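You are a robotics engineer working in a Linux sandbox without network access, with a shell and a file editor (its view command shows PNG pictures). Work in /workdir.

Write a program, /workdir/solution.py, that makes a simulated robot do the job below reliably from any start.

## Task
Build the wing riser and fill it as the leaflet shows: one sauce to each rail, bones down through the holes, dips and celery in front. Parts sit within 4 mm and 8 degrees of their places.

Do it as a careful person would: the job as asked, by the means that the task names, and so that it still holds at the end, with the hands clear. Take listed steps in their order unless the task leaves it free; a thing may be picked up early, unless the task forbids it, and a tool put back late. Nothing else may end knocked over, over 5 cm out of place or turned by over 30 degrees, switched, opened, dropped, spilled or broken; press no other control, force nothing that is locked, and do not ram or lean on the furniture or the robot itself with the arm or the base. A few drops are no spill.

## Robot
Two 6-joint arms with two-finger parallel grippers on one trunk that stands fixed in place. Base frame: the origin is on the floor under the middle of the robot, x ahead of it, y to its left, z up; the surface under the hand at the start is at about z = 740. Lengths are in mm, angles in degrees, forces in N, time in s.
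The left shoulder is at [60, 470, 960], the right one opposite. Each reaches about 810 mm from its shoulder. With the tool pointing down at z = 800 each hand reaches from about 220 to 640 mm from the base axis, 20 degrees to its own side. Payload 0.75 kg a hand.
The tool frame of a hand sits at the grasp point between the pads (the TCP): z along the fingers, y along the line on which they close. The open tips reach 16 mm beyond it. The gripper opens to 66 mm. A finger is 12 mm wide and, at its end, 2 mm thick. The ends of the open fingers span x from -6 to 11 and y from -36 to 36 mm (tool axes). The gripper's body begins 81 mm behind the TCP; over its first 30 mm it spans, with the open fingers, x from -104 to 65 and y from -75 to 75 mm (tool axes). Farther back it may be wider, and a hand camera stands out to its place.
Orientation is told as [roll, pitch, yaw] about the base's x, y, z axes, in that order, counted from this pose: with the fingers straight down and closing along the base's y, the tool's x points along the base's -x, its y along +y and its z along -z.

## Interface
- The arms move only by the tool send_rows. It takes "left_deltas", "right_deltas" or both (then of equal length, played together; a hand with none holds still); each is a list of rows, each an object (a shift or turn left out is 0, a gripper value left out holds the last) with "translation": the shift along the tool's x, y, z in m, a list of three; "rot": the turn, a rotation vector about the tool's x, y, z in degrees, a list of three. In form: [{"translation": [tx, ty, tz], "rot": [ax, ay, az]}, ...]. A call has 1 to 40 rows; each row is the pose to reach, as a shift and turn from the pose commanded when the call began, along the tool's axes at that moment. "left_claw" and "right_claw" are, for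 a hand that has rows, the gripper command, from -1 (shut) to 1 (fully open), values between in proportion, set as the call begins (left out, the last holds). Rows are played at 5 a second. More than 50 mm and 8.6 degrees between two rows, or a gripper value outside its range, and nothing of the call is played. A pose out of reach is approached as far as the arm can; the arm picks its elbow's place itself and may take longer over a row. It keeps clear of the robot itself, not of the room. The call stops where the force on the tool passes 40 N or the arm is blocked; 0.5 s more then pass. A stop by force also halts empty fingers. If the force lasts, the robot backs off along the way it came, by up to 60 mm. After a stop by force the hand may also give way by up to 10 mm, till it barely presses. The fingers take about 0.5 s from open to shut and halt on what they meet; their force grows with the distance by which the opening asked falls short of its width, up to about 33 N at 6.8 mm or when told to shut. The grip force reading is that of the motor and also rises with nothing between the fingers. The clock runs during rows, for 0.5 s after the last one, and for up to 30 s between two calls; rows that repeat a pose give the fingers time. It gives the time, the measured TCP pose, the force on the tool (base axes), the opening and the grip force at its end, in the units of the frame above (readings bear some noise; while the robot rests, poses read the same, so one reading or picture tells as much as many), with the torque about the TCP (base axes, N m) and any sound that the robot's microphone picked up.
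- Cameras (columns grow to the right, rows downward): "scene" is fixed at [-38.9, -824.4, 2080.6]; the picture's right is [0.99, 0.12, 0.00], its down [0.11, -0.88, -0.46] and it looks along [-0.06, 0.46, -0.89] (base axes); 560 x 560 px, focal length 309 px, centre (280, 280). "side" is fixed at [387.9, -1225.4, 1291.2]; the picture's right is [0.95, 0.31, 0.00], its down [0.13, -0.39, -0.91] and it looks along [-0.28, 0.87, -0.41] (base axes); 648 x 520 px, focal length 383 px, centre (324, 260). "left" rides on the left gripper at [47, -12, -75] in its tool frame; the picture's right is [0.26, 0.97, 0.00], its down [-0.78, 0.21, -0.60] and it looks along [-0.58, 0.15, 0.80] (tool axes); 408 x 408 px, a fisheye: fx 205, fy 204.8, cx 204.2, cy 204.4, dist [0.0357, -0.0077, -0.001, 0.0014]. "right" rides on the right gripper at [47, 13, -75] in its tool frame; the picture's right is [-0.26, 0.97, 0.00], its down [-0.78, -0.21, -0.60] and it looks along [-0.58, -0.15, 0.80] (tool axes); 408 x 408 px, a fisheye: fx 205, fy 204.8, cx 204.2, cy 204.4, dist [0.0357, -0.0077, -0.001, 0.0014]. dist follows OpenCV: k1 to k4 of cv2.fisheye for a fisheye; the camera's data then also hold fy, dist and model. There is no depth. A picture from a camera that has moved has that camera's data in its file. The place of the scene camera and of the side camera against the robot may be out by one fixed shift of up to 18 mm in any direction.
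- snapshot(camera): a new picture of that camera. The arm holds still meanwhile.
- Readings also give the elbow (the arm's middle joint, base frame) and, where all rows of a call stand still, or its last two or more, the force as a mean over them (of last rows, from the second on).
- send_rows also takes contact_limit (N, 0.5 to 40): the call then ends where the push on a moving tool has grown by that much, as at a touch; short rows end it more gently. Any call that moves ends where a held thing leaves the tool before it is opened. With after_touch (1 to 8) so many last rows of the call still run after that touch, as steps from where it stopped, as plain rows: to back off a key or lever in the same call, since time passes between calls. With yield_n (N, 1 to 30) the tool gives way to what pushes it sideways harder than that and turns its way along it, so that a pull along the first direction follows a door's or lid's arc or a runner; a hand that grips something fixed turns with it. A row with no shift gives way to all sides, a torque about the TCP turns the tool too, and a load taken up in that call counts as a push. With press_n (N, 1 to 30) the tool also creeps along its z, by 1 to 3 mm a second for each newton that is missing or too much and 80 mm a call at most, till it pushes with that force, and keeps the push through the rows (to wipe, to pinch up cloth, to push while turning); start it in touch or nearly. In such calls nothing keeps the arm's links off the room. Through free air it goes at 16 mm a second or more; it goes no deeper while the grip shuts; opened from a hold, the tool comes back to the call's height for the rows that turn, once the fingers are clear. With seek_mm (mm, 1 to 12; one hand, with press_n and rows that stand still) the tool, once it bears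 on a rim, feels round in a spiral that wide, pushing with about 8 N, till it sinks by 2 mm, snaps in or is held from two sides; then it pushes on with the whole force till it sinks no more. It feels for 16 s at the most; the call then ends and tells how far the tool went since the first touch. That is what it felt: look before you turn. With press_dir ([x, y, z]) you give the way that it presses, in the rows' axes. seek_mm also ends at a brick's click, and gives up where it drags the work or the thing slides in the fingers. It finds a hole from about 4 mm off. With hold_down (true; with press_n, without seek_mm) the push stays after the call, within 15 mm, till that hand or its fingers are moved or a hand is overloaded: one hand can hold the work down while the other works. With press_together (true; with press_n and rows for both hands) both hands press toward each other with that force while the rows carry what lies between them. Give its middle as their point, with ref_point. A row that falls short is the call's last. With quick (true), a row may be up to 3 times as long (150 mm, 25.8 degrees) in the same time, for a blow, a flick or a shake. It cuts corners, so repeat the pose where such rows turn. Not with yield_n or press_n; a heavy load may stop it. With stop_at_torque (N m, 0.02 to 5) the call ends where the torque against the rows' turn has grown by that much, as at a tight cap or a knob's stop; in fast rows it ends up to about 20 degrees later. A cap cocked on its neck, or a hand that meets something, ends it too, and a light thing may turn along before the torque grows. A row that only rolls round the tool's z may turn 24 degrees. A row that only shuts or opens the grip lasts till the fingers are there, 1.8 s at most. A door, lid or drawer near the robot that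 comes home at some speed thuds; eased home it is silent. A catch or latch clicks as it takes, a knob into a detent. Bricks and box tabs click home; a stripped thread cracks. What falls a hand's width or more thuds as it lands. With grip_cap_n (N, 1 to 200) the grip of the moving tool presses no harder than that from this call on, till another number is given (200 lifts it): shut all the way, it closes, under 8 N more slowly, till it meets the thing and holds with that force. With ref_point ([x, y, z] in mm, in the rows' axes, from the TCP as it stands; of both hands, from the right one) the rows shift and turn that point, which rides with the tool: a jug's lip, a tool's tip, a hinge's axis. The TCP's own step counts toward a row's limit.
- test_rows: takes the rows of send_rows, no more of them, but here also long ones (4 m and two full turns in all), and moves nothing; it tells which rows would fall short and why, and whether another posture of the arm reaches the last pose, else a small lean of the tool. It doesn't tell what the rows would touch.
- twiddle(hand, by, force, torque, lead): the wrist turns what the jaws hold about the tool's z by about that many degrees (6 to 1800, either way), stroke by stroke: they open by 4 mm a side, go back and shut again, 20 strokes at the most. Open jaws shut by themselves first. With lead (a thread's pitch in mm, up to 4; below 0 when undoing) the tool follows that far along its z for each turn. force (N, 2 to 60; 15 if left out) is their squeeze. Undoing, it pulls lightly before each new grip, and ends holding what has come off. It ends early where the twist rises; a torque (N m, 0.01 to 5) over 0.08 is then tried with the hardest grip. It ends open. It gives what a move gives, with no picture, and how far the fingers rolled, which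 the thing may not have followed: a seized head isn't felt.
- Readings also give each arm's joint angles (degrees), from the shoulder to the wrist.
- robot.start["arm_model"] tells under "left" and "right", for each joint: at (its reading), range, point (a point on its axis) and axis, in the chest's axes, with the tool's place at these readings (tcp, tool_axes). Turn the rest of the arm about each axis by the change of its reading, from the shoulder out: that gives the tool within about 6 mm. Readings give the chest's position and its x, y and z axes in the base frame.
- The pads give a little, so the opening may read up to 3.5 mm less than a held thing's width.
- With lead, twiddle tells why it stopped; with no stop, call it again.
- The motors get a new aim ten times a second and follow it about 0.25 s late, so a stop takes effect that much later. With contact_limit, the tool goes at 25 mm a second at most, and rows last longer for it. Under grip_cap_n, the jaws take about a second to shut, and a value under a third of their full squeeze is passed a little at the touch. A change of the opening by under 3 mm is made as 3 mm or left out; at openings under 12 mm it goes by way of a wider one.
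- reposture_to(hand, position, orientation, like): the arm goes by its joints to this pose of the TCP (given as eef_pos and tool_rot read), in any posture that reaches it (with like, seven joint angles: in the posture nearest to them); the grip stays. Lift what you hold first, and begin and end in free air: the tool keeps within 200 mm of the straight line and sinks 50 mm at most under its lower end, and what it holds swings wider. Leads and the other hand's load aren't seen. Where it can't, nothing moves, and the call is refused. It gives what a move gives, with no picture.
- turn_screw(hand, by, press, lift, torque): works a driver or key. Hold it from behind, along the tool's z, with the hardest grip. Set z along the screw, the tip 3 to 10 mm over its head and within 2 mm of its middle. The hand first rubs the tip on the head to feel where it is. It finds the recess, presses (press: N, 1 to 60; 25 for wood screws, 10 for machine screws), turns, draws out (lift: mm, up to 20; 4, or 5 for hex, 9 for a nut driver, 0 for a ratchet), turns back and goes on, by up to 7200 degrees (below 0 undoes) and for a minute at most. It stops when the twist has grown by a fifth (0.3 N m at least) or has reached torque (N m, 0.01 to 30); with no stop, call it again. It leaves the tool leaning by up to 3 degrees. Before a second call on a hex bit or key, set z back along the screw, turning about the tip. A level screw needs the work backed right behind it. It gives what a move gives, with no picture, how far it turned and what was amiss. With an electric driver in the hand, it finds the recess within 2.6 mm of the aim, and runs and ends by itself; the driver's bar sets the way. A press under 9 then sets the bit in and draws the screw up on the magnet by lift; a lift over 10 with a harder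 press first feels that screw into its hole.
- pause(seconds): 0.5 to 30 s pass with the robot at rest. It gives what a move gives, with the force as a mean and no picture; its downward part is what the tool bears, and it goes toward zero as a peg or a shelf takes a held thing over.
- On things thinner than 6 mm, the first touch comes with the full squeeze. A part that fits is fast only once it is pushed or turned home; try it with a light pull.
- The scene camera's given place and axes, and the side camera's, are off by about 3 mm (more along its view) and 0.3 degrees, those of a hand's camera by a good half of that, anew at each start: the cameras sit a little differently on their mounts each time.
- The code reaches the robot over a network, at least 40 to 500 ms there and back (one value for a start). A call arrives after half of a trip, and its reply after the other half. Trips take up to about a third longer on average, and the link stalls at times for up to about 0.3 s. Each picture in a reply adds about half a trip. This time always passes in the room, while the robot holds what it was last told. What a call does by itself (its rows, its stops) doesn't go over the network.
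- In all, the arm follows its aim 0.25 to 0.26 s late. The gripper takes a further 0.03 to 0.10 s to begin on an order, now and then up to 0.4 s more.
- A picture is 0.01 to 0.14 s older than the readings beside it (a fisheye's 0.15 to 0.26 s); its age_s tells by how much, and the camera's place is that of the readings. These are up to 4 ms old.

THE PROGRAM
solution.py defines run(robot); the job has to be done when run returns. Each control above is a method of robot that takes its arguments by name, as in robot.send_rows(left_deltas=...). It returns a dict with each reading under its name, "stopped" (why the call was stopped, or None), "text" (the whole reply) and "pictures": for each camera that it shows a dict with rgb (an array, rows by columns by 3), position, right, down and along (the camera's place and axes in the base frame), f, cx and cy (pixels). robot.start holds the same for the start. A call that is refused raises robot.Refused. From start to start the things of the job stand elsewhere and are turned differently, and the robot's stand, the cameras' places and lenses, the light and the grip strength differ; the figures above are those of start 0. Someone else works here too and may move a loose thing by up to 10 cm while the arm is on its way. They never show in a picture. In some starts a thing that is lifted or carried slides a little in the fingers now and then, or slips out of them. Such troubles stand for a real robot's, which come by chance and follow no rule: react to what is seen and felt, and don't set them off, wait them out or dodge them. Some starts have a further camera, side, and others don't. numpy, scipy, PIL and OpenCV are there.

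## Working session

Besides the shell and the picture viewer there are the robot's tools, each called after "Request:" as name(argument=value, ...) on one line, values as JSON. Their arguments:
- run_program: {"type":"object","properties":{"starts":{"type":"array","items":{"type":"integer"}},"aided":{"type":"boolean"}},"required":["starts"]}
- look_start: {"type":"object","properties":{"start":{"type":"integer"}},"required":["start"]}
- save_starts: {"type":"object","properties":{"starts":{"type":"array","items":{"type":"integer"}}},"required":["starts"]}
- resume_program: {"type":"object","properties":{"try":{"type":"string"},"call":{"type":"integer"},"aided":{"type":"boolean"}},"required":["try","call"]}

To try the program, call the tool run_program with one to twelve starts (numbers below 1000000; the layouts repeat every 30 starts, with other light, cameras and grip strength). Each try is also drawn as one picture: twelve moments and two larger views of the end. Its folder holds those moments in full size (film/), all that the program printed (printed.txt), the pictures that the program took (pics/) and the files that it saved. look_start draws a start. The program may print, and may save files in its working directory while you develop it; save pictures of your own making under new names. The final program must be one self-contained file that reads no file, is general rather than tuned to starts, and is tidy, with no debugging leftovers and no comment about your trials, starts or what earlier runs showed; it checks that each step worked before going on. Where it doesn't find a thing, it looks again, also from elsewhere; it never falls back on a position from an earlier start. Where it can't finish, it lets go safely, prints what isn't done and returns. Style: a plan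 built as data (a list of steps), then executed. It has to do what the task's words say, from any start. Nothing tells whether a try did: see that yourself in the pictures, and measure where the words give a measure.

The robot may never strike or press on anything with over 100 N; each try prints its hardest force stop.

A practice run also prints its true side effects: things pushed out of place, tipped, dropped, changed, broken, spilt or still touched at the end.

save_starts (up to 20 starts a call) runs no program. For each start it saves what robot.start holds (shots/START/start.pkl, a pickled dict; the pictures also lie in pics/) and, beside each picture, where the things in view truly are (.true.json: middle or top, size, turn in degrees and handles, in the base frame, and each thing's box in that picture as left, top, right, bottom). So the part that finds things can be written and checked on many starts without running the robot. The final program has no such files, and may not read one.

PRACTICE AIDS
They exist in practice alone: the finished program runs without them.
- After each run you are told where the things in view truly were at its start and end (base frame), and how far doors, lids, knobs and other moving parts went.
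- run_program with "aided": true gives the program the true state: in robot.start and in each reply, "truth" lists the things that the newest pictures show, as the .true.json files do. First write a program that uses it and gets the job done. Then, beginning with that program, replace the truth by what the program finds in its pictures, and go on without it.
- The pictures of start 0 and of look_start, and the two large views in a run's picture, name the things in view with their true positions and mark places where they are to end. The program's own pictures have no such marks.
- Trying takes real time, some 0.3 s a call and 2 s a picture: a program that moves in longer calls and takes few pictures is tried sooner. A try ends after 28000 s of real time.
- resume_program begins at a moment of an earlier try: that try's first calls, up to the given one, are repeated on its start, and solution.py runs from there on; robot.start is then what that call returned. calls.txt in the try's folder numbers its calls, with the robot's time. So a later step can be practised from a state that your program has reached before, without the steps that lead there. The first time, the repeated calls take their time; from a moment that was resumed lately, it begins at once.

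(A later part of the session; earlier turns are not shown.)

View /tmp/v.png

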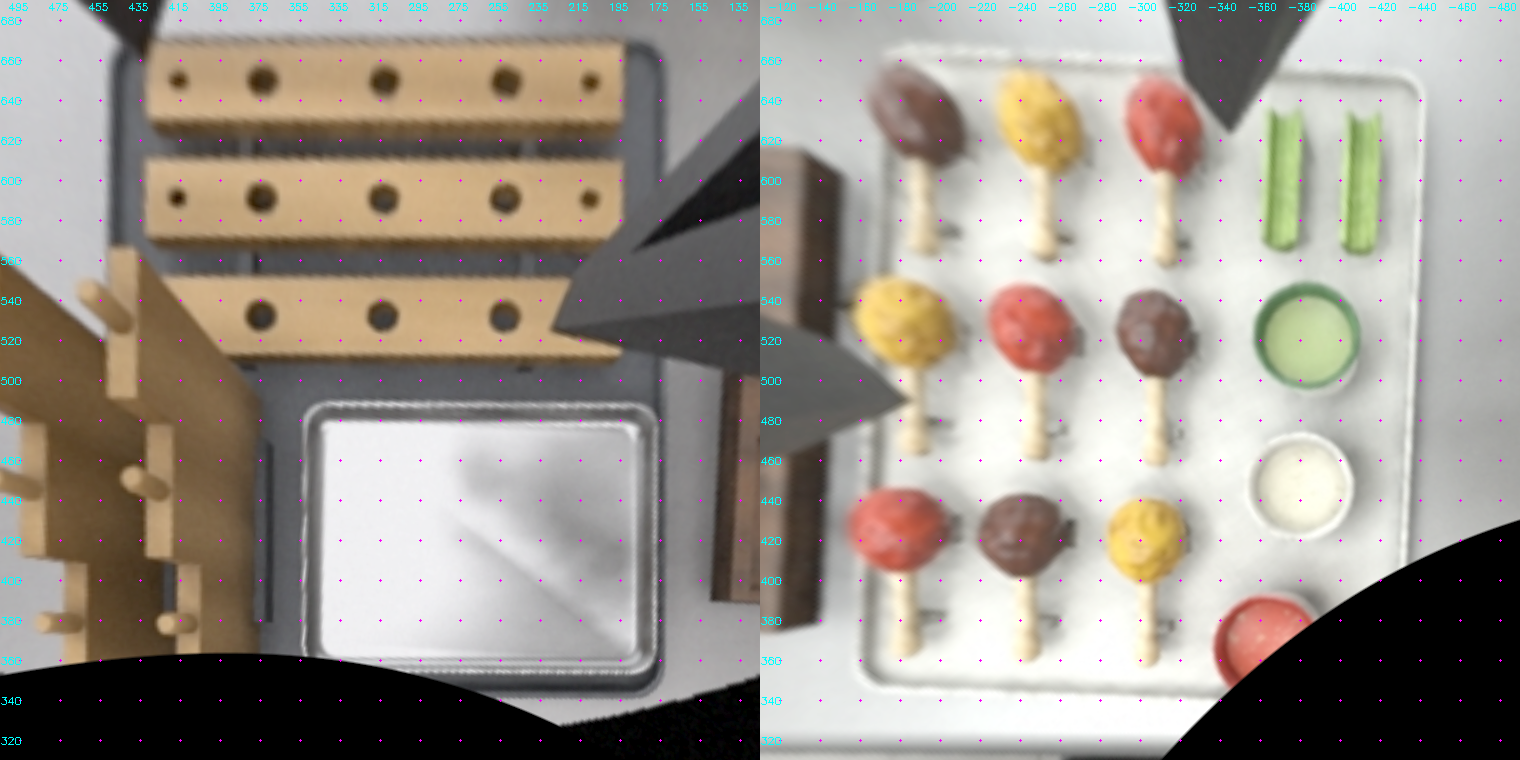

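```bash
cd /workdir; ls; wc -l src/*; ls dev; cat dev/mk.sh; cat src/a_geometry.py src/b_shapes.py
```

```text
dev
pics
runs
shots
solution.py
src
start0
   156 src/a_geometry.py
   258 src/b_shapes.py
   215 src/c_vision.py
   204 src/d_world.py
    82 src/e_kinds.py
   245 src/f_planner.py
   160 src/g_rig.py
   103 src/h_cell.py
   186 src/i_worker.py
   242 src/j_finder.py
   252 src/k_job.py
  2103 total
cm.py
crops.py
cu.py
dbg.py
dv.py
ed.py
ev.py
ex1.py
ex10.py
ex2.py
ex3.py
ex4.py
ex5.py
ex6.py
ex7.py
ex8.py
ex9.py
exlib.py
fitb.py
fitc.py
lay.py
load.py
m1.py
m2.py
m3.py
m4.py
m5.py
m6.py
mk.sh
ms.py
sheet.py
t1.py
t10.py
t11.py
t12.py
t13.py
t14.py
t15.py
t16.py
t17.py
t2.py
t3.py
t4.py
t5.py
t6.py
t7.py
t8.py
t9.py
top.py
v0.py
#!/bin/bash
# mk.sh [experiment.py ...] : solution.py = src + experiment
cd /workdir; cat src/[a-z]_*.py > solution.py; for f in "$@"; do cat dev/$f >> solution.py; done; python3 -m py_compile solution.py && rm -rf __pycache__
"""Build the wing riser and fill it as the leaflet shows.

The hand cameras match models of the parts to their pictures.  One Kalman filter holds
the poses of the parts together with the errors of both arms, so every picture also
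calibrates the arm that took it.  Lengths are in mm, angles in degrees.
"""
import functools
import itertools
from collections import namedtuple

import cv2
import numpy as np
from scipy.spatial.transform import Rotation

# ---------------------------------------------------------------- geometry

X, Y, Z = np.eye(3)
RAD = np.pi / 180
TABLE = 740.0
AROUND = np.array([0 * X, 11 * X, -11 * X, 11 * Y, -11 * Y])


def unit(v):
    v = np.asarray(v, float)
    return v / (np.linalg.norm(v, axis=-1, keepdims=True) + 1e-12)


def skew(v):
    return np.array([[0, -v[2], v[1]], [v[2], 0, -v[0]], [-v[1], v[0], 0]])


def rot(vector):
    """Rotation matrix of a rotation vector."""
    return cv2.Rodrigues(np.asarray(vector, float) * RAD)[0]


def rotvec(matrix):
    return Rotation.from_matrix(matrix).as_rotvec() / RAD


def angle(a, b):
    return np.arccos(np.clip(unit(a) @ unit(b), -1, 1)) / RAD


def wrap(degrees):
    return (degrees + 180) % 360 - 180


def pose(place=(0, 0, 0), turn=None):
    m = np.eye(4)
    m[:3, 3] = place
    if turn is not None:
        m[:3, :3] = turn if np.ndim(turn) == 2 else rot(turn)
    return m


def inverse(m):
    return pose(-m[:3, :3].T @ m[:3, 3], m[:3, :3].T)


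def apply(m, points):
    return np.asarray(points, float) @ m[:3, :3].T + m[:3, 3]


def shifted(m, by):
    return pose(by) @ m


def turned(m, vector, about):
    r = rot(vector)
    return pose(about - r @ about, r) @ m


def small_pose(twist):
    """Pose of a twist: a rotation vector, then a shift."""
    return pose(twist[3:], twist[:3])


def twist_of(m):
    return np.r_[rotvec(m[:3, :3]), m[:3, 3]]


def adjoint(m):
    """Carries a twist given in the frame m over to the frame in which m is given."""
    r = m[:3, :3]
    a = np.zeros((6, 6))
    a[:3, :3] = a[3:, 3:] = r
    a[3:, :3] = skew(m[:3, 3]) @ r * RAD
    return a


def blend(a, b, share):
    return pose(a[:3, 3] + share * (b[:3, 3] - a[:3, 3]),
                rot(share * rotvec(b[:3, :3] @ a[:3, :3].T)) @ a[:3, :3])


def frame(z_axis, y_hint, place=(0, 0, 0)):
    z = unit(z_axis)
    x = unit(np.cross(y_hint, z))
    return pose(place, np.c_[x, np.cross(z, x), z])


def heading(degrees):
    return np.array([np.cos(degrees * RAD), np.sin(degrees * RAD), 0])


def bearing(v):
    return np.arctan2(v[1], v[0]) / RAD


# ---------------------------------------------------------------- kinematics

FINGERS_DOWN = np.diag([-1.0, 1, -1])
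UPPER_ARM, UPPER_ARM_BEND, FOREARM, HAND = 305.85, 11.23, 300.0, 199.75
SIDE = {"left": -1, "right": 1}
OTHER = {"left": "right", "right": "left"}


def shoulder(hand):
    return np.array([60, -470.0 * SIDE[hand], 960])


def forward(hand, q):
    """The tool's pose, and each joint's axis and a point on it."""
    s = SIDE[hand]
    waist = rot(Z * s * q[0])
    forearm = waist @ rot(Y * (q[1] + q[2]))
    rolled = forearm @ rot(Z * s * q[3])
    tool = rolled @ rot(Y * q[4]) @ rot(Z * s * q[5])
    root = shoulder(hand)
    elbow = root + waist @ rot(Y * (q[1] + UPPER_ARM_BEND))[:, 2] * UPPER_ARM
    wrist = elbow + forearm[:, 2] * FOREARM
    axes = np.array([s * Z, waist[:, 1], waist[:, 1], s * forearm[:, 2], rolled[:, 1], s * tool[:, 2]])
    points = np.array([root, root, elbow, wrist, wrist, wrist])
    return pose(wrist + tool[:, 2] * HAND, tool), axes, points


def solve(hand, tools):
    """Joint angles for tool poses (..., 4, 4), with the wrist bent forward; NaN where out of reach."""
    s = SIDE[hand]
    w = tools[..., :3, 3] - tools[..., :3, 2] * HAND - shoulder(hand)
    d = np.linalg.norm(w, axis=-1)
    waist = np.arctan2(w[..., 1], w[..., 0])
    with np.errstate(invalid="ignore"):
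        line = np.arccos(w[..., 2] / d)
        upper = line - np.arccos((UPPER_ARM ** 2 + d * d - FOREARM ** 2) / (2 * UPPER_ARM * d))
        fore = line + np.arccos((FOREARM ** 2 + d * d - UPPER_ARM ** 2) / (2 * FOREARM * d))
    cw, sw, cf, sf = np.cos(waist), np.sin(waist), np.cos(fore), np.sin(fore)
    to_forearm = np.stack([np.stack([cf * cw, cf * sw, -sf], -1), np.stack([-sw, cw, 0 * sw], -1),
                           np.stack([sf * cw, sf * sw, cf], -1)], -2)
    m = to_forearm @ tools[..., :3, :3]
    upper = upper - UPPER_ARM_BEND * RAD
    return np.stack([s * waist, upper, fore - upper, s * np.arctan2(m[..., 1, 2], m[..., 0, 2]),
                     np.arccos(np.clip(m[..., 2, 2], -1, 1)), s * np.arctan2(m[..., 2, 1], -m[..., 2, 0])], -1) / RAD


# ---------------------------------------------------------------- the parts' shapes

CUES = ("walnut", "wood", "light", "yellow", "brown", "red", "bone", "green", "pale", "any")
BOX, BALL, DRUM = range(3)


class Shape:
    """Edge samples for the cameras, and solids for occlusion and clearance.

    A sample is a point with the normals of its two faces and the colour cue of its inside.
    It counts where it lies on the outline; a rim counts whenever its first face is in view.
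    """

    def __init__(self, roughness=0.15, heart=0.0):
        self.roughness, self.heart = roughness, heart * Z
        self.samples, self.solids = [], []

    def sample(self, point, first, second, cue, rim=False):
        self.samples.append([*point, *unit(first), *unit(second), CUES.index(cue), rim])

    def line(self, a, b, first, second, cue, rim=False, step=3.0):
        a, b = np.array(a, float), np.array(b, float)
        length = np.linalg.norm(b - a)
        for t in np.linspace(2, length - 2, max(int(length / step), 1)):
            self.sample(a + (b - a) * t / length, first, second, cue, rim)

    def prism(self, outline, u, v, low, high, cue, step=3.0):
        """An anticlockwise outline in the plane of u and v, drawn out along their cross product."""
        w = np.cross(u, v)
        corners = [a * u + b * v for a, b in outline]
        ends = corners[1:] + corners[:1]
        normals = [np.cross(b - a, w) for a, b in zip(corners, ends)]
        for i, (a, b) in enumerate(zip(corners, ends)):
            self.line(a + low * w, b + low * w, -w, normals[i], cue, step=step)
            self.line(a + high * w, b + high * w, w, normals[i], cue, step=step)
            if np.cross(normals[i - 1], normals[i]) @ w > 0:
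                self.line(a + low * w, a + high * w, normals[i - 1], normals[i], cue, step=step)

    def lathe(self, foot, profile, cue, around=24, step=3.0):
        """An upright body of revolution; the profile lists (radius, height) from the bottom up."""
        profile = np.array(profile, float)
        spans = np.diff(profile, axis=0)
        normals = unit(spans[:, ::-1] * [1, -1])
        half = 180 / around
        for a in np.arange(around) * 2 * half:
            def lift(flat, off=0.0):
                return flat[0] * heading(a + off) + flat[1] * Z
            for i, span in enumerate(spans):
                if i and normals[i - 1, 0] * normals[i, 1] > normals[i - 1, 1] * normals[i, 0]:
                    self.sample(foot + lift(profile[i]), lift(normals[i - 1]), lift(normals[i]), cue)
                count = int(round(abs(span[1]) / step))
                for t in (np.arange(count) + 0.5) / max(count, 1):
                    self.sample(foot + lift(profile[i] + t * span), lift(normals[i], -half), lift(normals[i], half), cue)

    def round_hole(self, centre, radius, count):
        for a in np.arange(count) * 360 / count:
            self.sample(centre + radius * heading(a), Z, -heading(a), "light", rim=True)

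    def square_hole(self, x0, x1, y0, y1, z):
        corners = np.array([[x0, y0, z], [x1, y0, z], [x1, y1, z], [x0, y1, z]])
        for a, b in zip(corners, np.roll(corners, -1, 0)):
            self.line(a, b, Z, np.cross(Z, b - a), "light", rim=True, step=4)

    def solid(self, low, high, form=BOX):
        """A box, or the ball or upright drum that fits it."""
        low, high = np.array(low, float), np.array(high, float)
        self.solids.append([*(low + high) / 2, *np.abs(high - low) / 2, form])

    def done(self):
        table, solids = np.array(self.samples).reshape(-1, 11), np.array(self.solids)
        self.points, self.first, self.second = table[:, :3], table[:, 3:6], table[:, 6:9]
        self.cue, self.rim = table[:, 9].astype(int), table[:, 10] > 0
        self.centres, self.halves, self.forms = solids[:, :3], solids[:, 3:6], solids[:, 6]
        self.cloud = self.points[np.unique(np.round(self.points / 5), axis=0, return_index=True)[1]]
        self.low, self.high = (self.centres - self.halves).min(0), (self.centres + self.halves).max(0)
        self.middle, self.radius = (self.low + self.high) / 2, np.linalg.norm(self.high - self.low) / 2
        return self

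    def outline(self, eye):
        """The samples that count as seen from here, and the way outward from each, across the line of sight."""
        view = unit(eye - self.points)
        a, b = (self.first * view).sum(1), (self.second * view).sum(1)
        index = np.flatnonzero(np.where(self.rim, a > 0.2, a * b < 0))
        a, b = a[index, None], b[index, None]
        return index, unit((self.second[index] * a - self.first[index] * b) * np.sign(a))

    def distance(self, points):
        """How far each point lies outside the solids."""
        nearest = np.full(len(points), np.inf)
        for centre, half, form in zip(self.centres, self.halves, self.forms):
            d = np.abs(points - centre)
            if form == BALL:
                gap = np.linalg.norm(d, axis=1) * (1 - 1 / (np.linalg.norm(d / half, axis=1) + 1e-9))
            else:
                d = d - half if form == BOX else np.c_[np.hypot(d[:, 0], d[:, 1]), d[:, 2]] - half[1:]
                gap = np.linalg.norm(np.maximum(d, 0), axis=1) + np.minimum(d.max(1), 0)
            nearest = np.minimum(nearest, gap)
        return nearest


def rectangle(x, y):
    return [(-x, -y), (x, -y), (x, y), (-x, y)]


# The board's frame lies in the middle of its top, with x to its back.  The other frames lie
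# under the middle of the part, but a lollipop's is in its meat, with the bone along -z.
BOARD_THICKNESS = 20.0
RISER_X, GROOVE_Y, GROOVE_DEPTH = 40.0, 98.0, 12.0
FRONT_X, POCKET_PITCH, POCKET_DEPTH, CELERY_Y = -78.0, 62.0, 5.0, 115.0
STEP_RUN, STEP_TOPS, PEG_HEIGHT = 46.0, (61.6, 81.6, 101.6), 15.4
RAIL_THICKNESS, HOLE_PITCH = 10.0, 58.0
PAN_HEIGHT = 16.0
MEAT_RADIUS, MEAT_SEAT, BONE_END = 17.3, 20.7, 64.3
CUP_RADIUS, CUP_HEIGHT = 24.4, 31.0
TRAY = TABLE + 4


def board_shape():
    s = Shape()
    s.prism(rectangle(120, 135), X, Y, -BOARD_THICKNESS, 0, "walnut", step=4)
    for side in (-1, 1):
        s.square_hole(RISER_X - 69.7, RISER_X + 69.7, side * GROOVE_Y - 5.35, side * GROOVE_Y + 5.35, 0)
        s.square_hole(FRONT_X - 37.2, FRONT_X + 37.2, side * CELERY_Y - 11.65, side * CELERY_Y + 11.65, 0)
    for k in (-1, 0, 1):
        s.round_hole(np.array([FRONT_X, k * POCKET_PITCH, 0]), 22.7, 28)
    s.solid((-120, -135, -BOARD_THICKNESS), (120, 135, 0))
    return s.done()


def side_shape():
    s = Shape(heart=50)
    low, middle, high = STEP_TOPS
    s.prism([(-69, 0), (69, 0), (69, high), (23, high), (23, middle), (-23, middle), (-23, low), (-69, low)],
            X, Z, -4.5, 4.5, "wood")
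    for k, top in enumerate(STEP_TOPS):
        x = (k - 1) * STEP_RUN
        s.solid((x - 23, -4.5, 0), (x + 23, 4.5, top))
        s.solid((x - 4, -4, top), (x + 4, 4, top + PEG_HEIGHT), DRUM)
        s.lathe(np.array([x, 0, top]), [(4, 2), (4, 12), (2.8, 14.4), (0, 15.4)], "wood", around=12)
    return s.done()


def rail_shape():
    s = Shape(heart=RAIL_THICKNESS)
    s.prism(rectangle(18, 113), X, Y, 0, RAIL_THICKNESS, "wood")
    for k in (-1, 0, 1):
        s.round_hole(np.array([0, k * HOLE_PITCH, RAIL_THICKNESS]), 7.7, 16)
    for k in (-1, 1):
        s.round_hole(np.array([0, k * GROOVE_Y, RAIL_THICKNESS]), 4.75, 12)
    for k in (-1, 1):
        s.solid((k * 7.7, -113, 0), (k * 18, 113, RAIL_THICKNESS))
        s.solid((-18, k * 7.7, 0), (18, k * (HOLE_PITCH - 7.7), RAIL_THICKNESS))
        s.solid((-18, k * (HOLE_PITCH + 7.7), 0), (18, k * 113, RAIL_THICKNESS))
    return s.done()


def pan_shape():
    s = Shape(roughness=0.4)
    for k in (-1, 1):
        s.line((k * 65, -72, 15), (k * 65, 72, 15), Z, k * X, "light", rim=True)
        s.line((-52, k * 85, 15), (52, k * 85, 15), Z, k * Y, "light", rim=True)
        s.solid((k * 63.5 - 1.5, -83, 0), (k * 63.5 + 1.5, 83, PAN_HEIGHT))
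        s.solid((-63, k * 83.5 - 1.5, 0), (63, k * 83.5 + 1.5, PAN_HEIGHT))
    s.solid((-63, -83, 0), (63, 83, 1.5))
    return s.done()


def lollipop_shape(colour):
    s = Shape(roughness=0.6)
    s.lathe(np.zeros(3), [(5, -23), (10, -18.5), (13.5, -13.5), (16, -8), (MEAT_RADIUS, 0), (16.4, 6.5), (14, 11.5),
                          (9.5, 16.3), (4.5, 18.4), (0, 18.8)], colour)
    s.lathe(np.zeros(3), [(0, -BONE_END), (4.3, -63.7), (5.3, -60), (5.1, -56), (4.2, -51), (4.3, -25)], "bone", around=16)
    s.solid((-MEAT_RADIUS, -MEAT_RADIUS, -22), (MEAT_RADIUS, MEAT_RADIUS, 20), BALL)
    s.solid((-4.6, -4.6, -BONE_END), (4.6, 4.6, -18), DRUM)
    return s.done()


def cup_shape(colour):
    """Its glossy wall mirrors what is around, so only the rim and the dip go by colour."""
    s = Shape(roughness=0.35, heart=25)
    s.lathe(np.zeros(3), [(0, 0), (20.5, 0), (22.8, 25)], "any", around=36, step=5)
    for out in map(heading, range(0, 360, 8)):
        s.sample(CUP_RADIUS * out + (CUP_HEIGHT - 1) * Z, Z, out, "any" if colour == "pale" else colour, rim=True)
        if colour == "pale":
            s.sample(20.7 * out + 25 * Z, Z, out, colour)
    s.solid((-23.5, -23.5, 0), (23.5, 23.5, CUP_HEIGHT), DRUM)
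    return s.done()


def rests_shape():
    """What a lollipop lies on, in a frame on the tray under its meat, with the bone along -x."""
    s = Shape()
    s.solid((-53, -8, 0), (-47, 8, 9))
    for y in (-12.5, 12.5):
        s.solid((-8, y - 1.5, 0), (7, y + 1.5, 4))
    return s.done()


def celery_shape():
    s = Shape(roughness=0.4, heart=5)
    s.prism([(-4.5, 0), (4.5, 0), (9, 5), (9, 10), (-9, 10), (-9, 5)], Y, Z, -33, 33, "green")
    s.solid((-33, -8.5, 0), (33, 8.5, 9.5))
    return s.done()


# The hand in tool axes: sections of a finger (z, then x from and to, then y outward from the pad), and its boxes.
FINGER = np.array([(17, 0, 8, 0, 2.5), (0, -6, 11, 1, 8.5), (-33, -16, 18.5, 5, 21), (-41, -19, 25, 6, 27),
                   (-53, -22, 26, 6, 27), (-81, -17, 19, 6, 27)])
HAND_BOXES = [((-27, -76, -102), (27, 76, -68)), ((25, -26, -98), (68, 26, -74)),
              ((-106, -23, -128), (-25, 23, -80)), ((-38, -38, -235), (38, 38, -102))]
OPEN = 66.0


def finger_section(z):
    return [np.interp(-z, -FINGER[:, 0], column) for column in FINGER[:, 1:].T]


def box_surface(low, high, step):
    lines = [np.linspace(a, b, int(np.ceil((b - a) / step)) + 1) for a, b in zip(low, high)]
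    points = np.stack(np.meshgrid(*lines), -1).reshape(-1, 3)
    return points[((points == low) | (points == high)).any(1)]


def finger_surface(depths, step):
    return np.vstack([box_surface((x0, y0, z), (x1, y1, z), step) for z in depths for x0, x1, y0, y1 in [finger_section(z)]])


FINGER_POINTS = np.vstack([finger_surface(np.arange(17, -20, -4), 5), finger_surface(np.arange(-25, -70, -8), 11)])
BODY_OUTLINE = np.vstack([box_surface(*box, 60) for box in HAND_BOXES])
BODY_POINTS = np.vstack([box_surface(*box, step) for box, step in zip(HAND_BOXES, (11, 12, 12, 19))])


def hand_points(opening):
    finger = FINGER_POINTS + Y * opening / 2
    return np.vstack([finger, finger * [1, -1, 1], BODY_POINTS])


@functools.lru_cache(None)
def hand_shape(opening):
    s = Shape()
    for box in HAND_BOXES:
        s.solid(*box)
    for side, (near, far) in itertools.product((-1, 1), [(17, 5), (5, -10), (-10, -25), (-25, -38), (-38, -68)]):
        x0, x1, y0, y1 = finger_section((near + 2 * far) / 3)
        s.solid((x0, side * (y0 + opening / 2), far), (x1, side * (y1 + opening / 2), near))
    return s.done()


def forearm_shape():
    s = Shape()
    s.solid((-36, -36, -FOREARM), (36, 36, 0), DRUM)
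    s.done().cloud = box_surface((-28, -28, -FOREARM), (28, 28, 0), 30)
    return s


FOREARM_SHAPE, RESTS_SHAPE = forearm_shape(), rests_shape()
```

```bash
cd /workdir; cat src/c_vision.py src/d_world.py
```

```text
# ---------------------------------------------------------------- pictures

BODY_EDGE = unit([-0.19, 0, -1])


def ramp(value, zero, one):
    return np.clip((value - zero) / (one - zero), 0, 1)


def grey_point(rgb):
    """A camera's colour cast, taken from the grey room."""
    smooth = cv2.GaussianBlur(rgb, (0, 0), 1).astype(np.float32)
    grey = smooth[(rgb.max(2) < 235) & (rgb.min(2) > 80)]
    return np.median(grey / grey[:, 1:2], axis=0)


def colour_cues(rgb, grey):
    """One map for each of CUES: how much a pixel looks like that material."""
    smooth = cv2.GaussianBlur(rgb.astype(np.float32), (0, 0), 0.8)
    burnt = ramp(smooth.min(2, keepdims=True), 235, 252)
    f = np.log(smooth / (grey + (1 - grey) * burnt) + 6).astype(np.float32)
    u, v = f[..., 0] - f[..., 1], f[..., 1] - f[..., 2]
    hue, strength, level = np.arctan2(v, u) / RAD, np.hypot(u, v), f.mean(2)

    def band(a, b, c, d):
        return ramp(hue, a, b) * ramp(hue, d, c)

    maps = {
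        "walnut": band(5, 20, 43, 50) * ramp(strength, 0.04, 0.1) * ramp(strength, 0.62, 0.52) * ramp(level, 2.8, 3.3),
        "wood": band(40, 47, 92, 102) * ramp(strength, 0.1, 0.18) * ramp(strength, 0.85, 0.7),
        "light": level * 2,
        "yellow": band(60, 68, 95, 105) * ramp(strength, 0.35, 0.55),
        "brown": band(-20, 0, 30, 40) * ramp(strength, 0.1, 0.2) * ramp(strength, 0.75, 0.6),
        "red": band(-15, -3, 28, 36) * ramp(strength, 0.4, 0.62),
        "bone": band(36, 48, 92, 108) * ramp(strength, 0.06, 0.14) * ramp(strength, 0.55, 0.4) * ramp(level, 3.9, 4.4),
        "green": band(92, 101, 150, 170) * ramp(strength, 0.1, 0.22),
        "pale": band(55, 72, 115, 135) * ramp(strength, 0.02, 0.06) * ramp(strength, 0.25, 0.18) * ramp(level, 4.3, 4.7),
        "any": 0 * level,
    }
    return np.stack([maps[name] for name in CUES]).astype(np.float32)


class Picture:
    """A hand camera's picture, with its fisheye lens and a mask for the hand's own fingers."""

    def __init__(self, data, grey, mount, width):
        self.rgb = data["rgb"]
        self.focal = np.array([data["f"], data.get("fy", data["f"])])
        self.centre = np.array([data["cx"], data["cy"]])
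        self.dist = np.asarray(data["dist"], float)
        self.colour = cv2.GaussianBlur(self.rgb.astype(np.float32), (0, 0), 0.6)
        self.cues = colour_cues(self.rgb, grey)
        self.clear = self.clear_of_hand(inverse(mount), width)

    def project(self, points):
        off = np.hypot(points[..., 0], points[..., 1]) + 1e-9
        theta = np.minimum(np.arctan2(off, points[..., 2]), 1.7)
        bent = theta * np.polyval([*self.dist[::-1], 1], theta ** 2)
        return points[..., :2] * (bent / off)[..., None] * self.focal + self.centre

    def rays(self, pixels):
        flat = (np.asarray(pixels, float) - self.centre) / self.focal
        theta = bent = np.linalg.norm(flat, axis=-1, keepdims=True) + 1e-9
        for _ in range(5):
            theta = bent / np.polyval([*self.dist[::-1], 1], theta ** 2)
        return np.concatenate([flat / bent * np.sin(theta), np.cos(theta)], -1)

    def clear_of_hand(self, to_camera, width):
        mask = np.zeros(self.rgb.shape[:2], np.uint8)
        cv2.circle(mask, tuple(np.round(self.centre).astype(int).tolist()), int(1.13 * self.focal[0]), 1, -1)
        for side, depths in itertools.product((-1, 1), [(17, 0, -16, -33), (-33, -41, -53, -81)]):
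            finger = (finger_surface(depths, 8) + Y * width / 2) * [1, side, 1]
            pixels = np.round(self.project(apply(to_camera, finger))).astype(np.int32)
            cv2.fillConvexPoly(mask, cv2.convexHull(pixels), 0)
        rows, columns = np.indices(mask.shape)
        mask[self.rays(np.dstack([columns, rows])) @ (to_camera[:3, :3] @ BODY_EDGE) > 0] = 0
        mask[[0, -1]] = mask[:, [0, -1]] = 0
        return cv2.erode(mask, np.ones((5, 5), np.uint8)).astype(np.float32)


def lookup(image, pixels):
    """The image's values at an array of pixels, 0 outside it."""
    flat = np.asarray(pixels, np.float32)
    return cv2.remap(image, flat if flat.ndim == 3 else flat[None], None, cv2.INTER_LINEAR)[slice(None) if flat.ndim == 3 else 0]


def hidden(points, eye, bodies):
    """Which points lie behind one of the bodies, each a shape and its pose."""
    out = np.zeros(len(points), bool)
    for shape, where in bodies:
        back = inverse(where)
        start = apply(back, eye)
        way = apply(back, points) - start
        reach = 1 - 1.0 / np.linalg.norm(way, axis=1)
        nearest = np.clip(((shape.middle - start) * way).sum(1) / (way * way).sum(1), 0, 1)
        near = np.flatnonzero(np.linalg.norm(start + way * nearest[:, None] - shape.middle, axis=1) < shape.radius)
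        if not len(near):
            continue
        for centre, half, form in zip(shape.centres, shape.halves, shape.forms):
            scale = half * {BALL: 0.92, DRUM: [0.7, 0.7, 1], BOX: 1}[form] - 0.3
            o, d = (start - centre) / scale, way[near] / scale + 1e-12
            if form == BALL:
                t = np.clip(-(d @ o) / (d * d).sum(1), 0, reach[near])
                out[near] |= np.linalg.norm(o + d * t[:, None], axis=1) < 1
            else:
                a, b = (-1 - o) / d, (1 - o) / d
                enter, leave = np.minimum(a, b).max(1), np.maximum(a, b).min(1)
                out[near] |= (enter < leave) & (enter < reach[near]) & (leave > 0)
    return out


Match = namedtuple("Match", "twist information seen edges inside misfit")
NO_MATCH = Match(None, None, 0, 0.0, 0.0, 0.0)
SPREAD = np.random.default_rng(0).standard_normal((400, 6))


class Outline:
    """The visible edge samples of a shape at one pose, and the edges that the picture has near them."""

    def __init__(self, picture, shape, in_camera, others, covariance):
        eye = inverse(in_camera)[:3, 3]
        index, outward = shape.outline(eye)
        pixels = picture.project(apply(in_camera, shape.points[index]))
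        kept = np.unique(np.round(pixels / 3.5), axis=0, return_index=True)[1]
        kept = kept[lookup(picture.clear, pixels[kept]) > 0.99] if len(kept) else kept
        kept = kept[~hidden(apply(in_camera, shape.points[index[kept]]), np.zeros(3), others + [(shape, in_camera)])]
        self.count = len(kept)
        if self.count < 6:
            return
        index, outward = index[kept], outward[kept]
        points = shape.points[index]
        along = np.cross(outward, unit(eye - points))
        self.pixels = picture.project(apply(in_camera, points))
        tangent = unit(picture.project(apply(in_camera, points + 0.05 * along)) - self.pixels)
        self.normal = tangent[:, ::-1] * [1, -1]
        gain = ((picture.project(apply(in_camera, points + 0.05 * outward)) - self.pixels) * self.normal).sum(1) / 0.05
        self.normal *= np.sign(gain)[:, None]
        self.gain = np.abs(gain)
        self.slope = np.c_[np.cross(points, outward) * RAD, outward] * self.gain[:, None]
        self.spread = np.sqrt(np.einsum("ij,jk,ik->i", self.slope, covariance, self.slope))
        self.cue, self.index = shape.cue[index], index
        self.search(picture, int(np.clip(3 * np.percentile(self.spread, 80) + 3, 4, 45)))

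    def search(self, picture, reach):
        steps = np.arange(-reach - 3, reach + 4)
        across = self.pixels[:, None] + self.normal[:, None] * steps[:, None]
        sideways = self.normal[:, None, ::-1] * [1, -1]
        colour = sum(lookup(picture.colour, across + k * sideways) for k in (-1, 0, 1)) / 3
        cue = np.zeros(across.shape[:2], np.float32)
        for k in np.unique(self.cue):
            cue[self.cue == k] = lookup(picture.cues[k], across[self.cue == k])
        clear = lookup(picture.clear, across) > 0.99
        change = np.linalg.norm(colour[:, 2:] - colour[:, :-2], axis=2)
        before, here, after = change[:, 1:-3], change[:, 2:-2], change[:, 3:-1]
        inner, outer = (cue[:, :-6] + cue[:, 1:-5]) / 2, (cue[:, 6:] + cue[:, 5:-1]) / 2
        peak = (here >= before) & (here > after) & clear[:, 1:-5] & clear[:, 5:-1]
        fitting = np.where(self.cue[:, None] == CUES.index("any"), 0.8, ramp(inner - outer, 0.12, 0.5))
        self.strength = peak * ramp(here, 4, 16) * fitting
        self.offset = steps[3:-3] + np.clip((before - after) / (2 * (before - 2 * here + after) - 1e-6), -0.5, 0.5)
        self.inner, self.outer, self.reach = inner, outer, reach

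    def scores(self, shifts, blur):
        """How well the edges agree with each row of predicted shifts."""
        soft = np.zeros_like(self.strength)
        size = int(2.5 * blur) + 1
        padded = np.pad(self.strength, ((0, 0), (size, size)))
        for k in range(-size, size + 1):
            soft = np.maximum(soft, padded[:, size + k:padded.shape[1] - size + k] * np.exp(-0.5 * (k / blur) ** 2))
        column = np.clip(np.round(shifts).astype(int) + self.reach, 0, 2 * self.reach)
        return soft[np.arange(self.count), column].sum(-1)

    def refine(self, twist, prior, stiffness, noise, widths):
        """Robust least squares against a prior twist; gives the twist, its information and each sample's share."""
        rows = np.arange(self.count)
        for width in widths:
            shift = self.slope @ twist
            share = self.strength / (1 + ((self.offset - shift[:, None]) / (width * noise[:, None])) ** 2) ** 2
            best = share.argmax(1)
            share, target = share[rows, best], self.offset[rows, best]
            weighted = self.slope * (share / (max(width / 2, 1) * noise) ** 2)[:, None]
            information = weighted.T @ self.slope
            twist = np.linalg.solve(information + stiffness, weighted.T @ target + stiffness @ prior)
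        return twist, information, share


def match(picture, shape, in_camera, others, covariance):
    """Fit a shape to a picture; the covariance and the twist found are in the shape's frame."""
    stiffness = np.linalg.inv(covariance)
    total, spread = np.zeros(6), covariance
    for _ in range(4):
        outline = Outline(picture, shape, in_camera @ small_pose(total), others, spread)
        if outline.count < 6:
            return NO_MATCH
        noise = np.hypot(0.6, shape.roughness * outline.gain)
        width = np.percentile(outline.spread, 70)
        starts = [np.zeros(6)]
        if width > 1.5:
            tries = SPREAD @ np.linalg.cholesky(spread).T
            score = outline.scores(tries @ outline.slope.T, max(1.2, width / 3)) - (SPREAD ** 2).sum(1)
            starts += list(tries[np.argsort(-score)[:4]])
        widths = np.geomspace(max(width, 3), 2, 8)
        fits = [outline.refine(start, -total, stiffness, noise, widths) for start in starts]
        step, information, share = max(fits, key=lambda f: f[2].sum() - 0.5 * (total + f[0]) @ stiffness @ (total + f[0]))
        total = twist_of(small_pose(total) @ small_pose(step))
        shift = outline.slope @ step
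        if np.abs(shift).max() < 2.5:
            break
        spread = 6 * np.linalg.inv(information + 5 * stiffness)
    at = np.arange(outline.count), np.clip(np.round(shift).astype(int) + outline.reach, 0, 2 * outline.reach)
    coloured, fits = ~np.isin(outline.cue, [CUES.index("light"), CUES.index("any")]), share > 0.25
    telling = fits | ~coloured | (np.minimum(outline.inner[at], outline.outer[at]) < 0.6)
    return Match(total, information, int(telling.sum()), fits.sum() / max(telling.sum(), 1),
                 outline.inner[at][coloured].mean() if coloured.any() else 1.0, total @ stiffness @ total)


# ---------------------------------------------------------------- the filter

# An arm's errors: joint offsets, sag under its weight, the camera's mount, the stand, and play in the joints.
OFFSET, SAG, MOUNT, STAND, PLAY = slice(0, 6), slice(6, 10), slice(10, 16), slice(16, 22), slice(22, 28)
ARM_SPREAD = np.r_[1.0, 1.0, 1.0, 3.5, 3.5, 3.5, [1.2] * 4, [0.2] * 3, 1.3, 1.3, 2.5, 0.4, 0.4, 0.1, [2.5] * 3,
                   0.07, 0.09, 0.11, 0.25, 0.2, 0.2]
PICTURE_FLOOR = np.diag([0.08] * 6) ** 2


def spread_of(*sigmas):
    return np.diag(np.square(sigmas, dtype=float))


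class Thing:
    """A part, with its pose in the frame of its parent: the room (None), a hand, or another part."""

    def __init__(self, kind, shape, states, colour=None):
        self.kind, self.shape, self.states, self.colour = kind, shape, states, colour
        self.parent, self.local = None, np.eye(4)
        self.step, self.views, self.grip, self.origin = None, 0, None, None

    def __str__(self):
        return f"{self.colour} {self.kind}" if self.colour else self.kind


class World:
    """An extended Kalman filter over the errors of both arms and the poses of the parts."""

    def __init__(self, mounts, joints):
        self.mounts, self.joints = mounts, dict(joints)
        self.errors = {hand: np.zeros(len(ARM_SPREAD)) for hand in SIDE}
        self.states = {hand: np.arange(len(ARM_SPREAD)) + k * len(ARM_SPREAD) for k, hand in enumerate(SIDE)}
        self.covariance = spread_of(*ARM_SPREAD, *ARM_SPREAD)
        self.things, self.widths = [], dict.fromkeys(SIDE, OPEN)

    # ------------------------------------------------------------ arms

    @staticmethod
    def bending(hand, q):
        """How far each unit of sag turns each joint."""
        tool, axes, points = forward(hand, q)
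        masses = [(apply(tool, -110 * Z), 1.0, 4), (points[3], 0.5, 2), (points[2], 1.0, 1)]
        table = np.zeros((6, 4))
        for joint, scale in zip(range(1, 5), (1000, 400, 90, 90)):
            moment = sum(mass * (at - points[joint]) for at, mass, last in masses if joint <= last)
            table[joint, joint - 1] = (moment[1] * -axes[joint, 0] + moment[0] * axes[joint, 1]) / scale
        return table

    def stand(self, hand):
        root = pose(shoulder(hand))
        return root @ small_pose(self.errors[hand][STAND]) @ inverse(root)

    def joint_error(self, hand, q):
        e = self.errors[hand]
        return e[OFFSET] + e[PLAY] + self.bending(hand, q) @ e[SAG]

    def tool(self, hand, q=None):
        """Where the tool truly is at these joint readings."""
        q = self.joints[hand] if q is None else q
        return self.stand(hand) @ forward(hand, q + self.joint_error(hand, q))[0]

    def readings_for(self, hand, tool):
        """The joint readings at which the tool truly is at this pose; NaN out of reach."""
        true = solve(hand, inverse(self.stand(hand)) @ tool)
        if np.isnan(true).any():
            return true
        return true - self.joint_error(hand, true - self.joint_error(hand, true))

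    def mount(self, hand):
        return self.mounts[hand] @ small_pose(self.errors[hand][MOUNT])

    def camera(self, hand):
        return self.tool(hand) @ self.mount(hand)

    def moved(self, hand, q, shaken=False):
        """Take new joint readings; the play is drawn anew as far as the joints have turned."""
        kept = np.exp(-np.abs(q - self.joints[hand]).sum() / 25 - 2 * shaken) * 0.97
        play = self.states[hand][PLAY]
        self.errors[hand][PLAY] *= kept
        self.covariance[play] *= kept
        self.covariance[:, play] *= kept
        self.covariance[play, play] += (1 - kept ** 2) * ARM_SPREAD[PLAY] ** 2
        self.joints[hand] = q

    # ------------------------------------------------------------ poses and their slopes

    def where(self, node):
        if node is None:
            return np.eye(4)
        return self.tool(node) if node in SIDE else self.where(node.parent) @ node.local

    def slope(self, node):
        """How the node's pose, as a twist in the base frame, changes with the filter's states."""
        if node is None:
            return np.zeros((6, len(self.covariance)))
        if node not in SIDE:
            slope = self.slope(node.parent)
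            slope[:, node.states] = adjoint(self.where(node))
            return slope
        q, states, slope = self.joints[node], self.states[node], self.slope(None)
        _, axes, points = forward(node, q + self.joint_error(node, q))
        joints = np.vstack([axes.T, np.cross(points, axes).T * RAD])
        slope[:, states[OFFSET]] = slope[:, states[PLAY]] = joints
        slope[:, states[SAG]] = joints @ self.bending(node, q)
        slope[:, states[STAND]] = adjoint(pose(shoulder(node)))
        return slope

    def camera_slope(self, hand):
        slope = self.slope(hand)
        slope[:, self.states[hand][MOUNT]] = adjoint(self.camera(hand))
        return slope

    def doubt(self, node, against, at):
        """The covariance of the node's pose against another's, as a twist in the frame `at`."""
        slope = adjoint(inverse(at)) @ (self.slope(node) - self.slope(against))
        return slope @ self.covariance @ slope.T

    # ------------------------------------------------------------ things

    def create(self, kind, shape, colour=None):
        """A thing that has its states in the filter, but is not among the things found yet."""
        count = len(self.covariance)
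        self.covariance = np.pad(self.covariance, (0, 6))
        return Thing(kind, shape, np.arange(count, count + 6), colour)

    def put(self, thing, parent, local, spread):
        """Forget what was known of the thing, and start from this pose."""
        thing.parent, thing.local = parent, local
        self.covariance[thing.states] = self.covariance[:, thing.states] = 0
        self.loosen(thing, spread)

    def loosen(self, thing, spread):
        self.covariance[np.ix_(thing.states, thing.states)] += spread

    def attach(self, thing, parent):
        """Let the thing ride on another parent from where it is."""
        where = self.where(thing)
        change = np.eye(len(self.covariance))
        change[thing.states] = adjoint(inverse(where)) @ (self.slope(thing) - self.slope(parent))
        self.covariance = change @ self.covariance @ change.T
        thing.parent, thing.local = parent, inverse(self.where(parent)) @ where

    def forearm(self, hand, q=None):
        _, axes, points = forward(hand, self.joints[hand] if q is None else q)
        return frame(SIDE[hand] * axes[3], axes[1], points[3])

    def bodies(self, hand, without=()):
        """The shapes and poses of all that is about a hand, with the other arm."""
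        other = OTHER[hand]
        return ([(thing.shape, self.where(thing)) for thing in self.things if thing not in without]
                + [(hand_shape(round(self.widths[other])), self.tool(other)), (FOREARM_SHAPE, self.forearm(other))])

    def fixtures(self):
        """The rests on which the lollipops lie or lay."""
        lying = [self.where(thing) if thing.origin is None else thing.origin for thing in self.things if thing.kind == "lollipop"]
        return [(RESTS_SHAPE, pose([*where[:2, 3], TRAY], Z * bearing(where[:3, 2]))) for where in lying]

    def held(self, hand):
        return next((thing for thing in self.things if thing.parent == hand), None)

    # ------------------------------------------------------------ measurements

    def correct(self, slope, information, pull, shrink=True):
        """Take in a measurement of slope @ states, given in information form."""
        shared = self.covariance @ slope.T
        gain = shared @ np.linalg.inv(np.eye(len(pull)) + information @ slope @ shared)
        step = gain @ pull
        for hand in SIDE:
            self.errors[hand] += step[self.states[hand]]
        for thing in self.things:
            thing.local = thing.local @ small_pose(step[thing.states])
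        if shrink:
            self.covariance -= gain @ information @ shared.T
            self.covariance = (self.covariance + self.covariance.T) / 2

    def pin(self, thing, against, local, sigmas):
        """Take in that the thing has this pose in another's frame, within these sigmas of its own twist."""
        where = self.where(thing)
        slope = adjoint(inverse(where)) @ (self.slope(thing) - self.slope(against))
        information = np.diag(1 / np.square(sigmas, dtype=float))
        self.correct(slope, information, information @ twist_of(inverse(where) @ self.where(against) @ local))

    def compare(self, hand, picture, thing, extra=0.0):
        """Match the thing to the picture without taking the result in."""
        camera, where = self.camera(hand), self.where(thing)
        slope = adjoint(inverse(where)) @ (self.slope(thing) - self.camera_slope(hand))
        spread = slope @ self.covariance @ slope.T + PICTURE_FLOOR + extra
        others = [(shape, inverse(camera) @ at) for shape, at in self.bodies(hand, [thing])]
        return match(picture, thing.shape, inverse(camera) @ where, others, spread), slope, spread

    def observe(self, hand, picture, thing, edges=0.45, inside=0.55):
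        """Match the thing to the picture and take the result in, if it fits; gives the match and whether it did."""
        for again in (True, True, False):
            found, slope, spread = self.compare(hand, picture, thing)
            if found.seen < 12 or found.edges < edges or found.inside < inside or found.misfit > 45:
                return found, False
            pull = (found.information + np.linalg.inv(spread)) @ found.twist
            damping = np.linalg.inv(np.eye(6) + found.information @ PICTURE_FLOOR)
            far = again and (np.abs(found.twist[:3]).max() > 3 or np.abs(found.twist[3:]).max() > 12)
            self.correct(slope, damping @ found.information, damping @ pull, shrink=not far)
            if not far:
                return found, True
```

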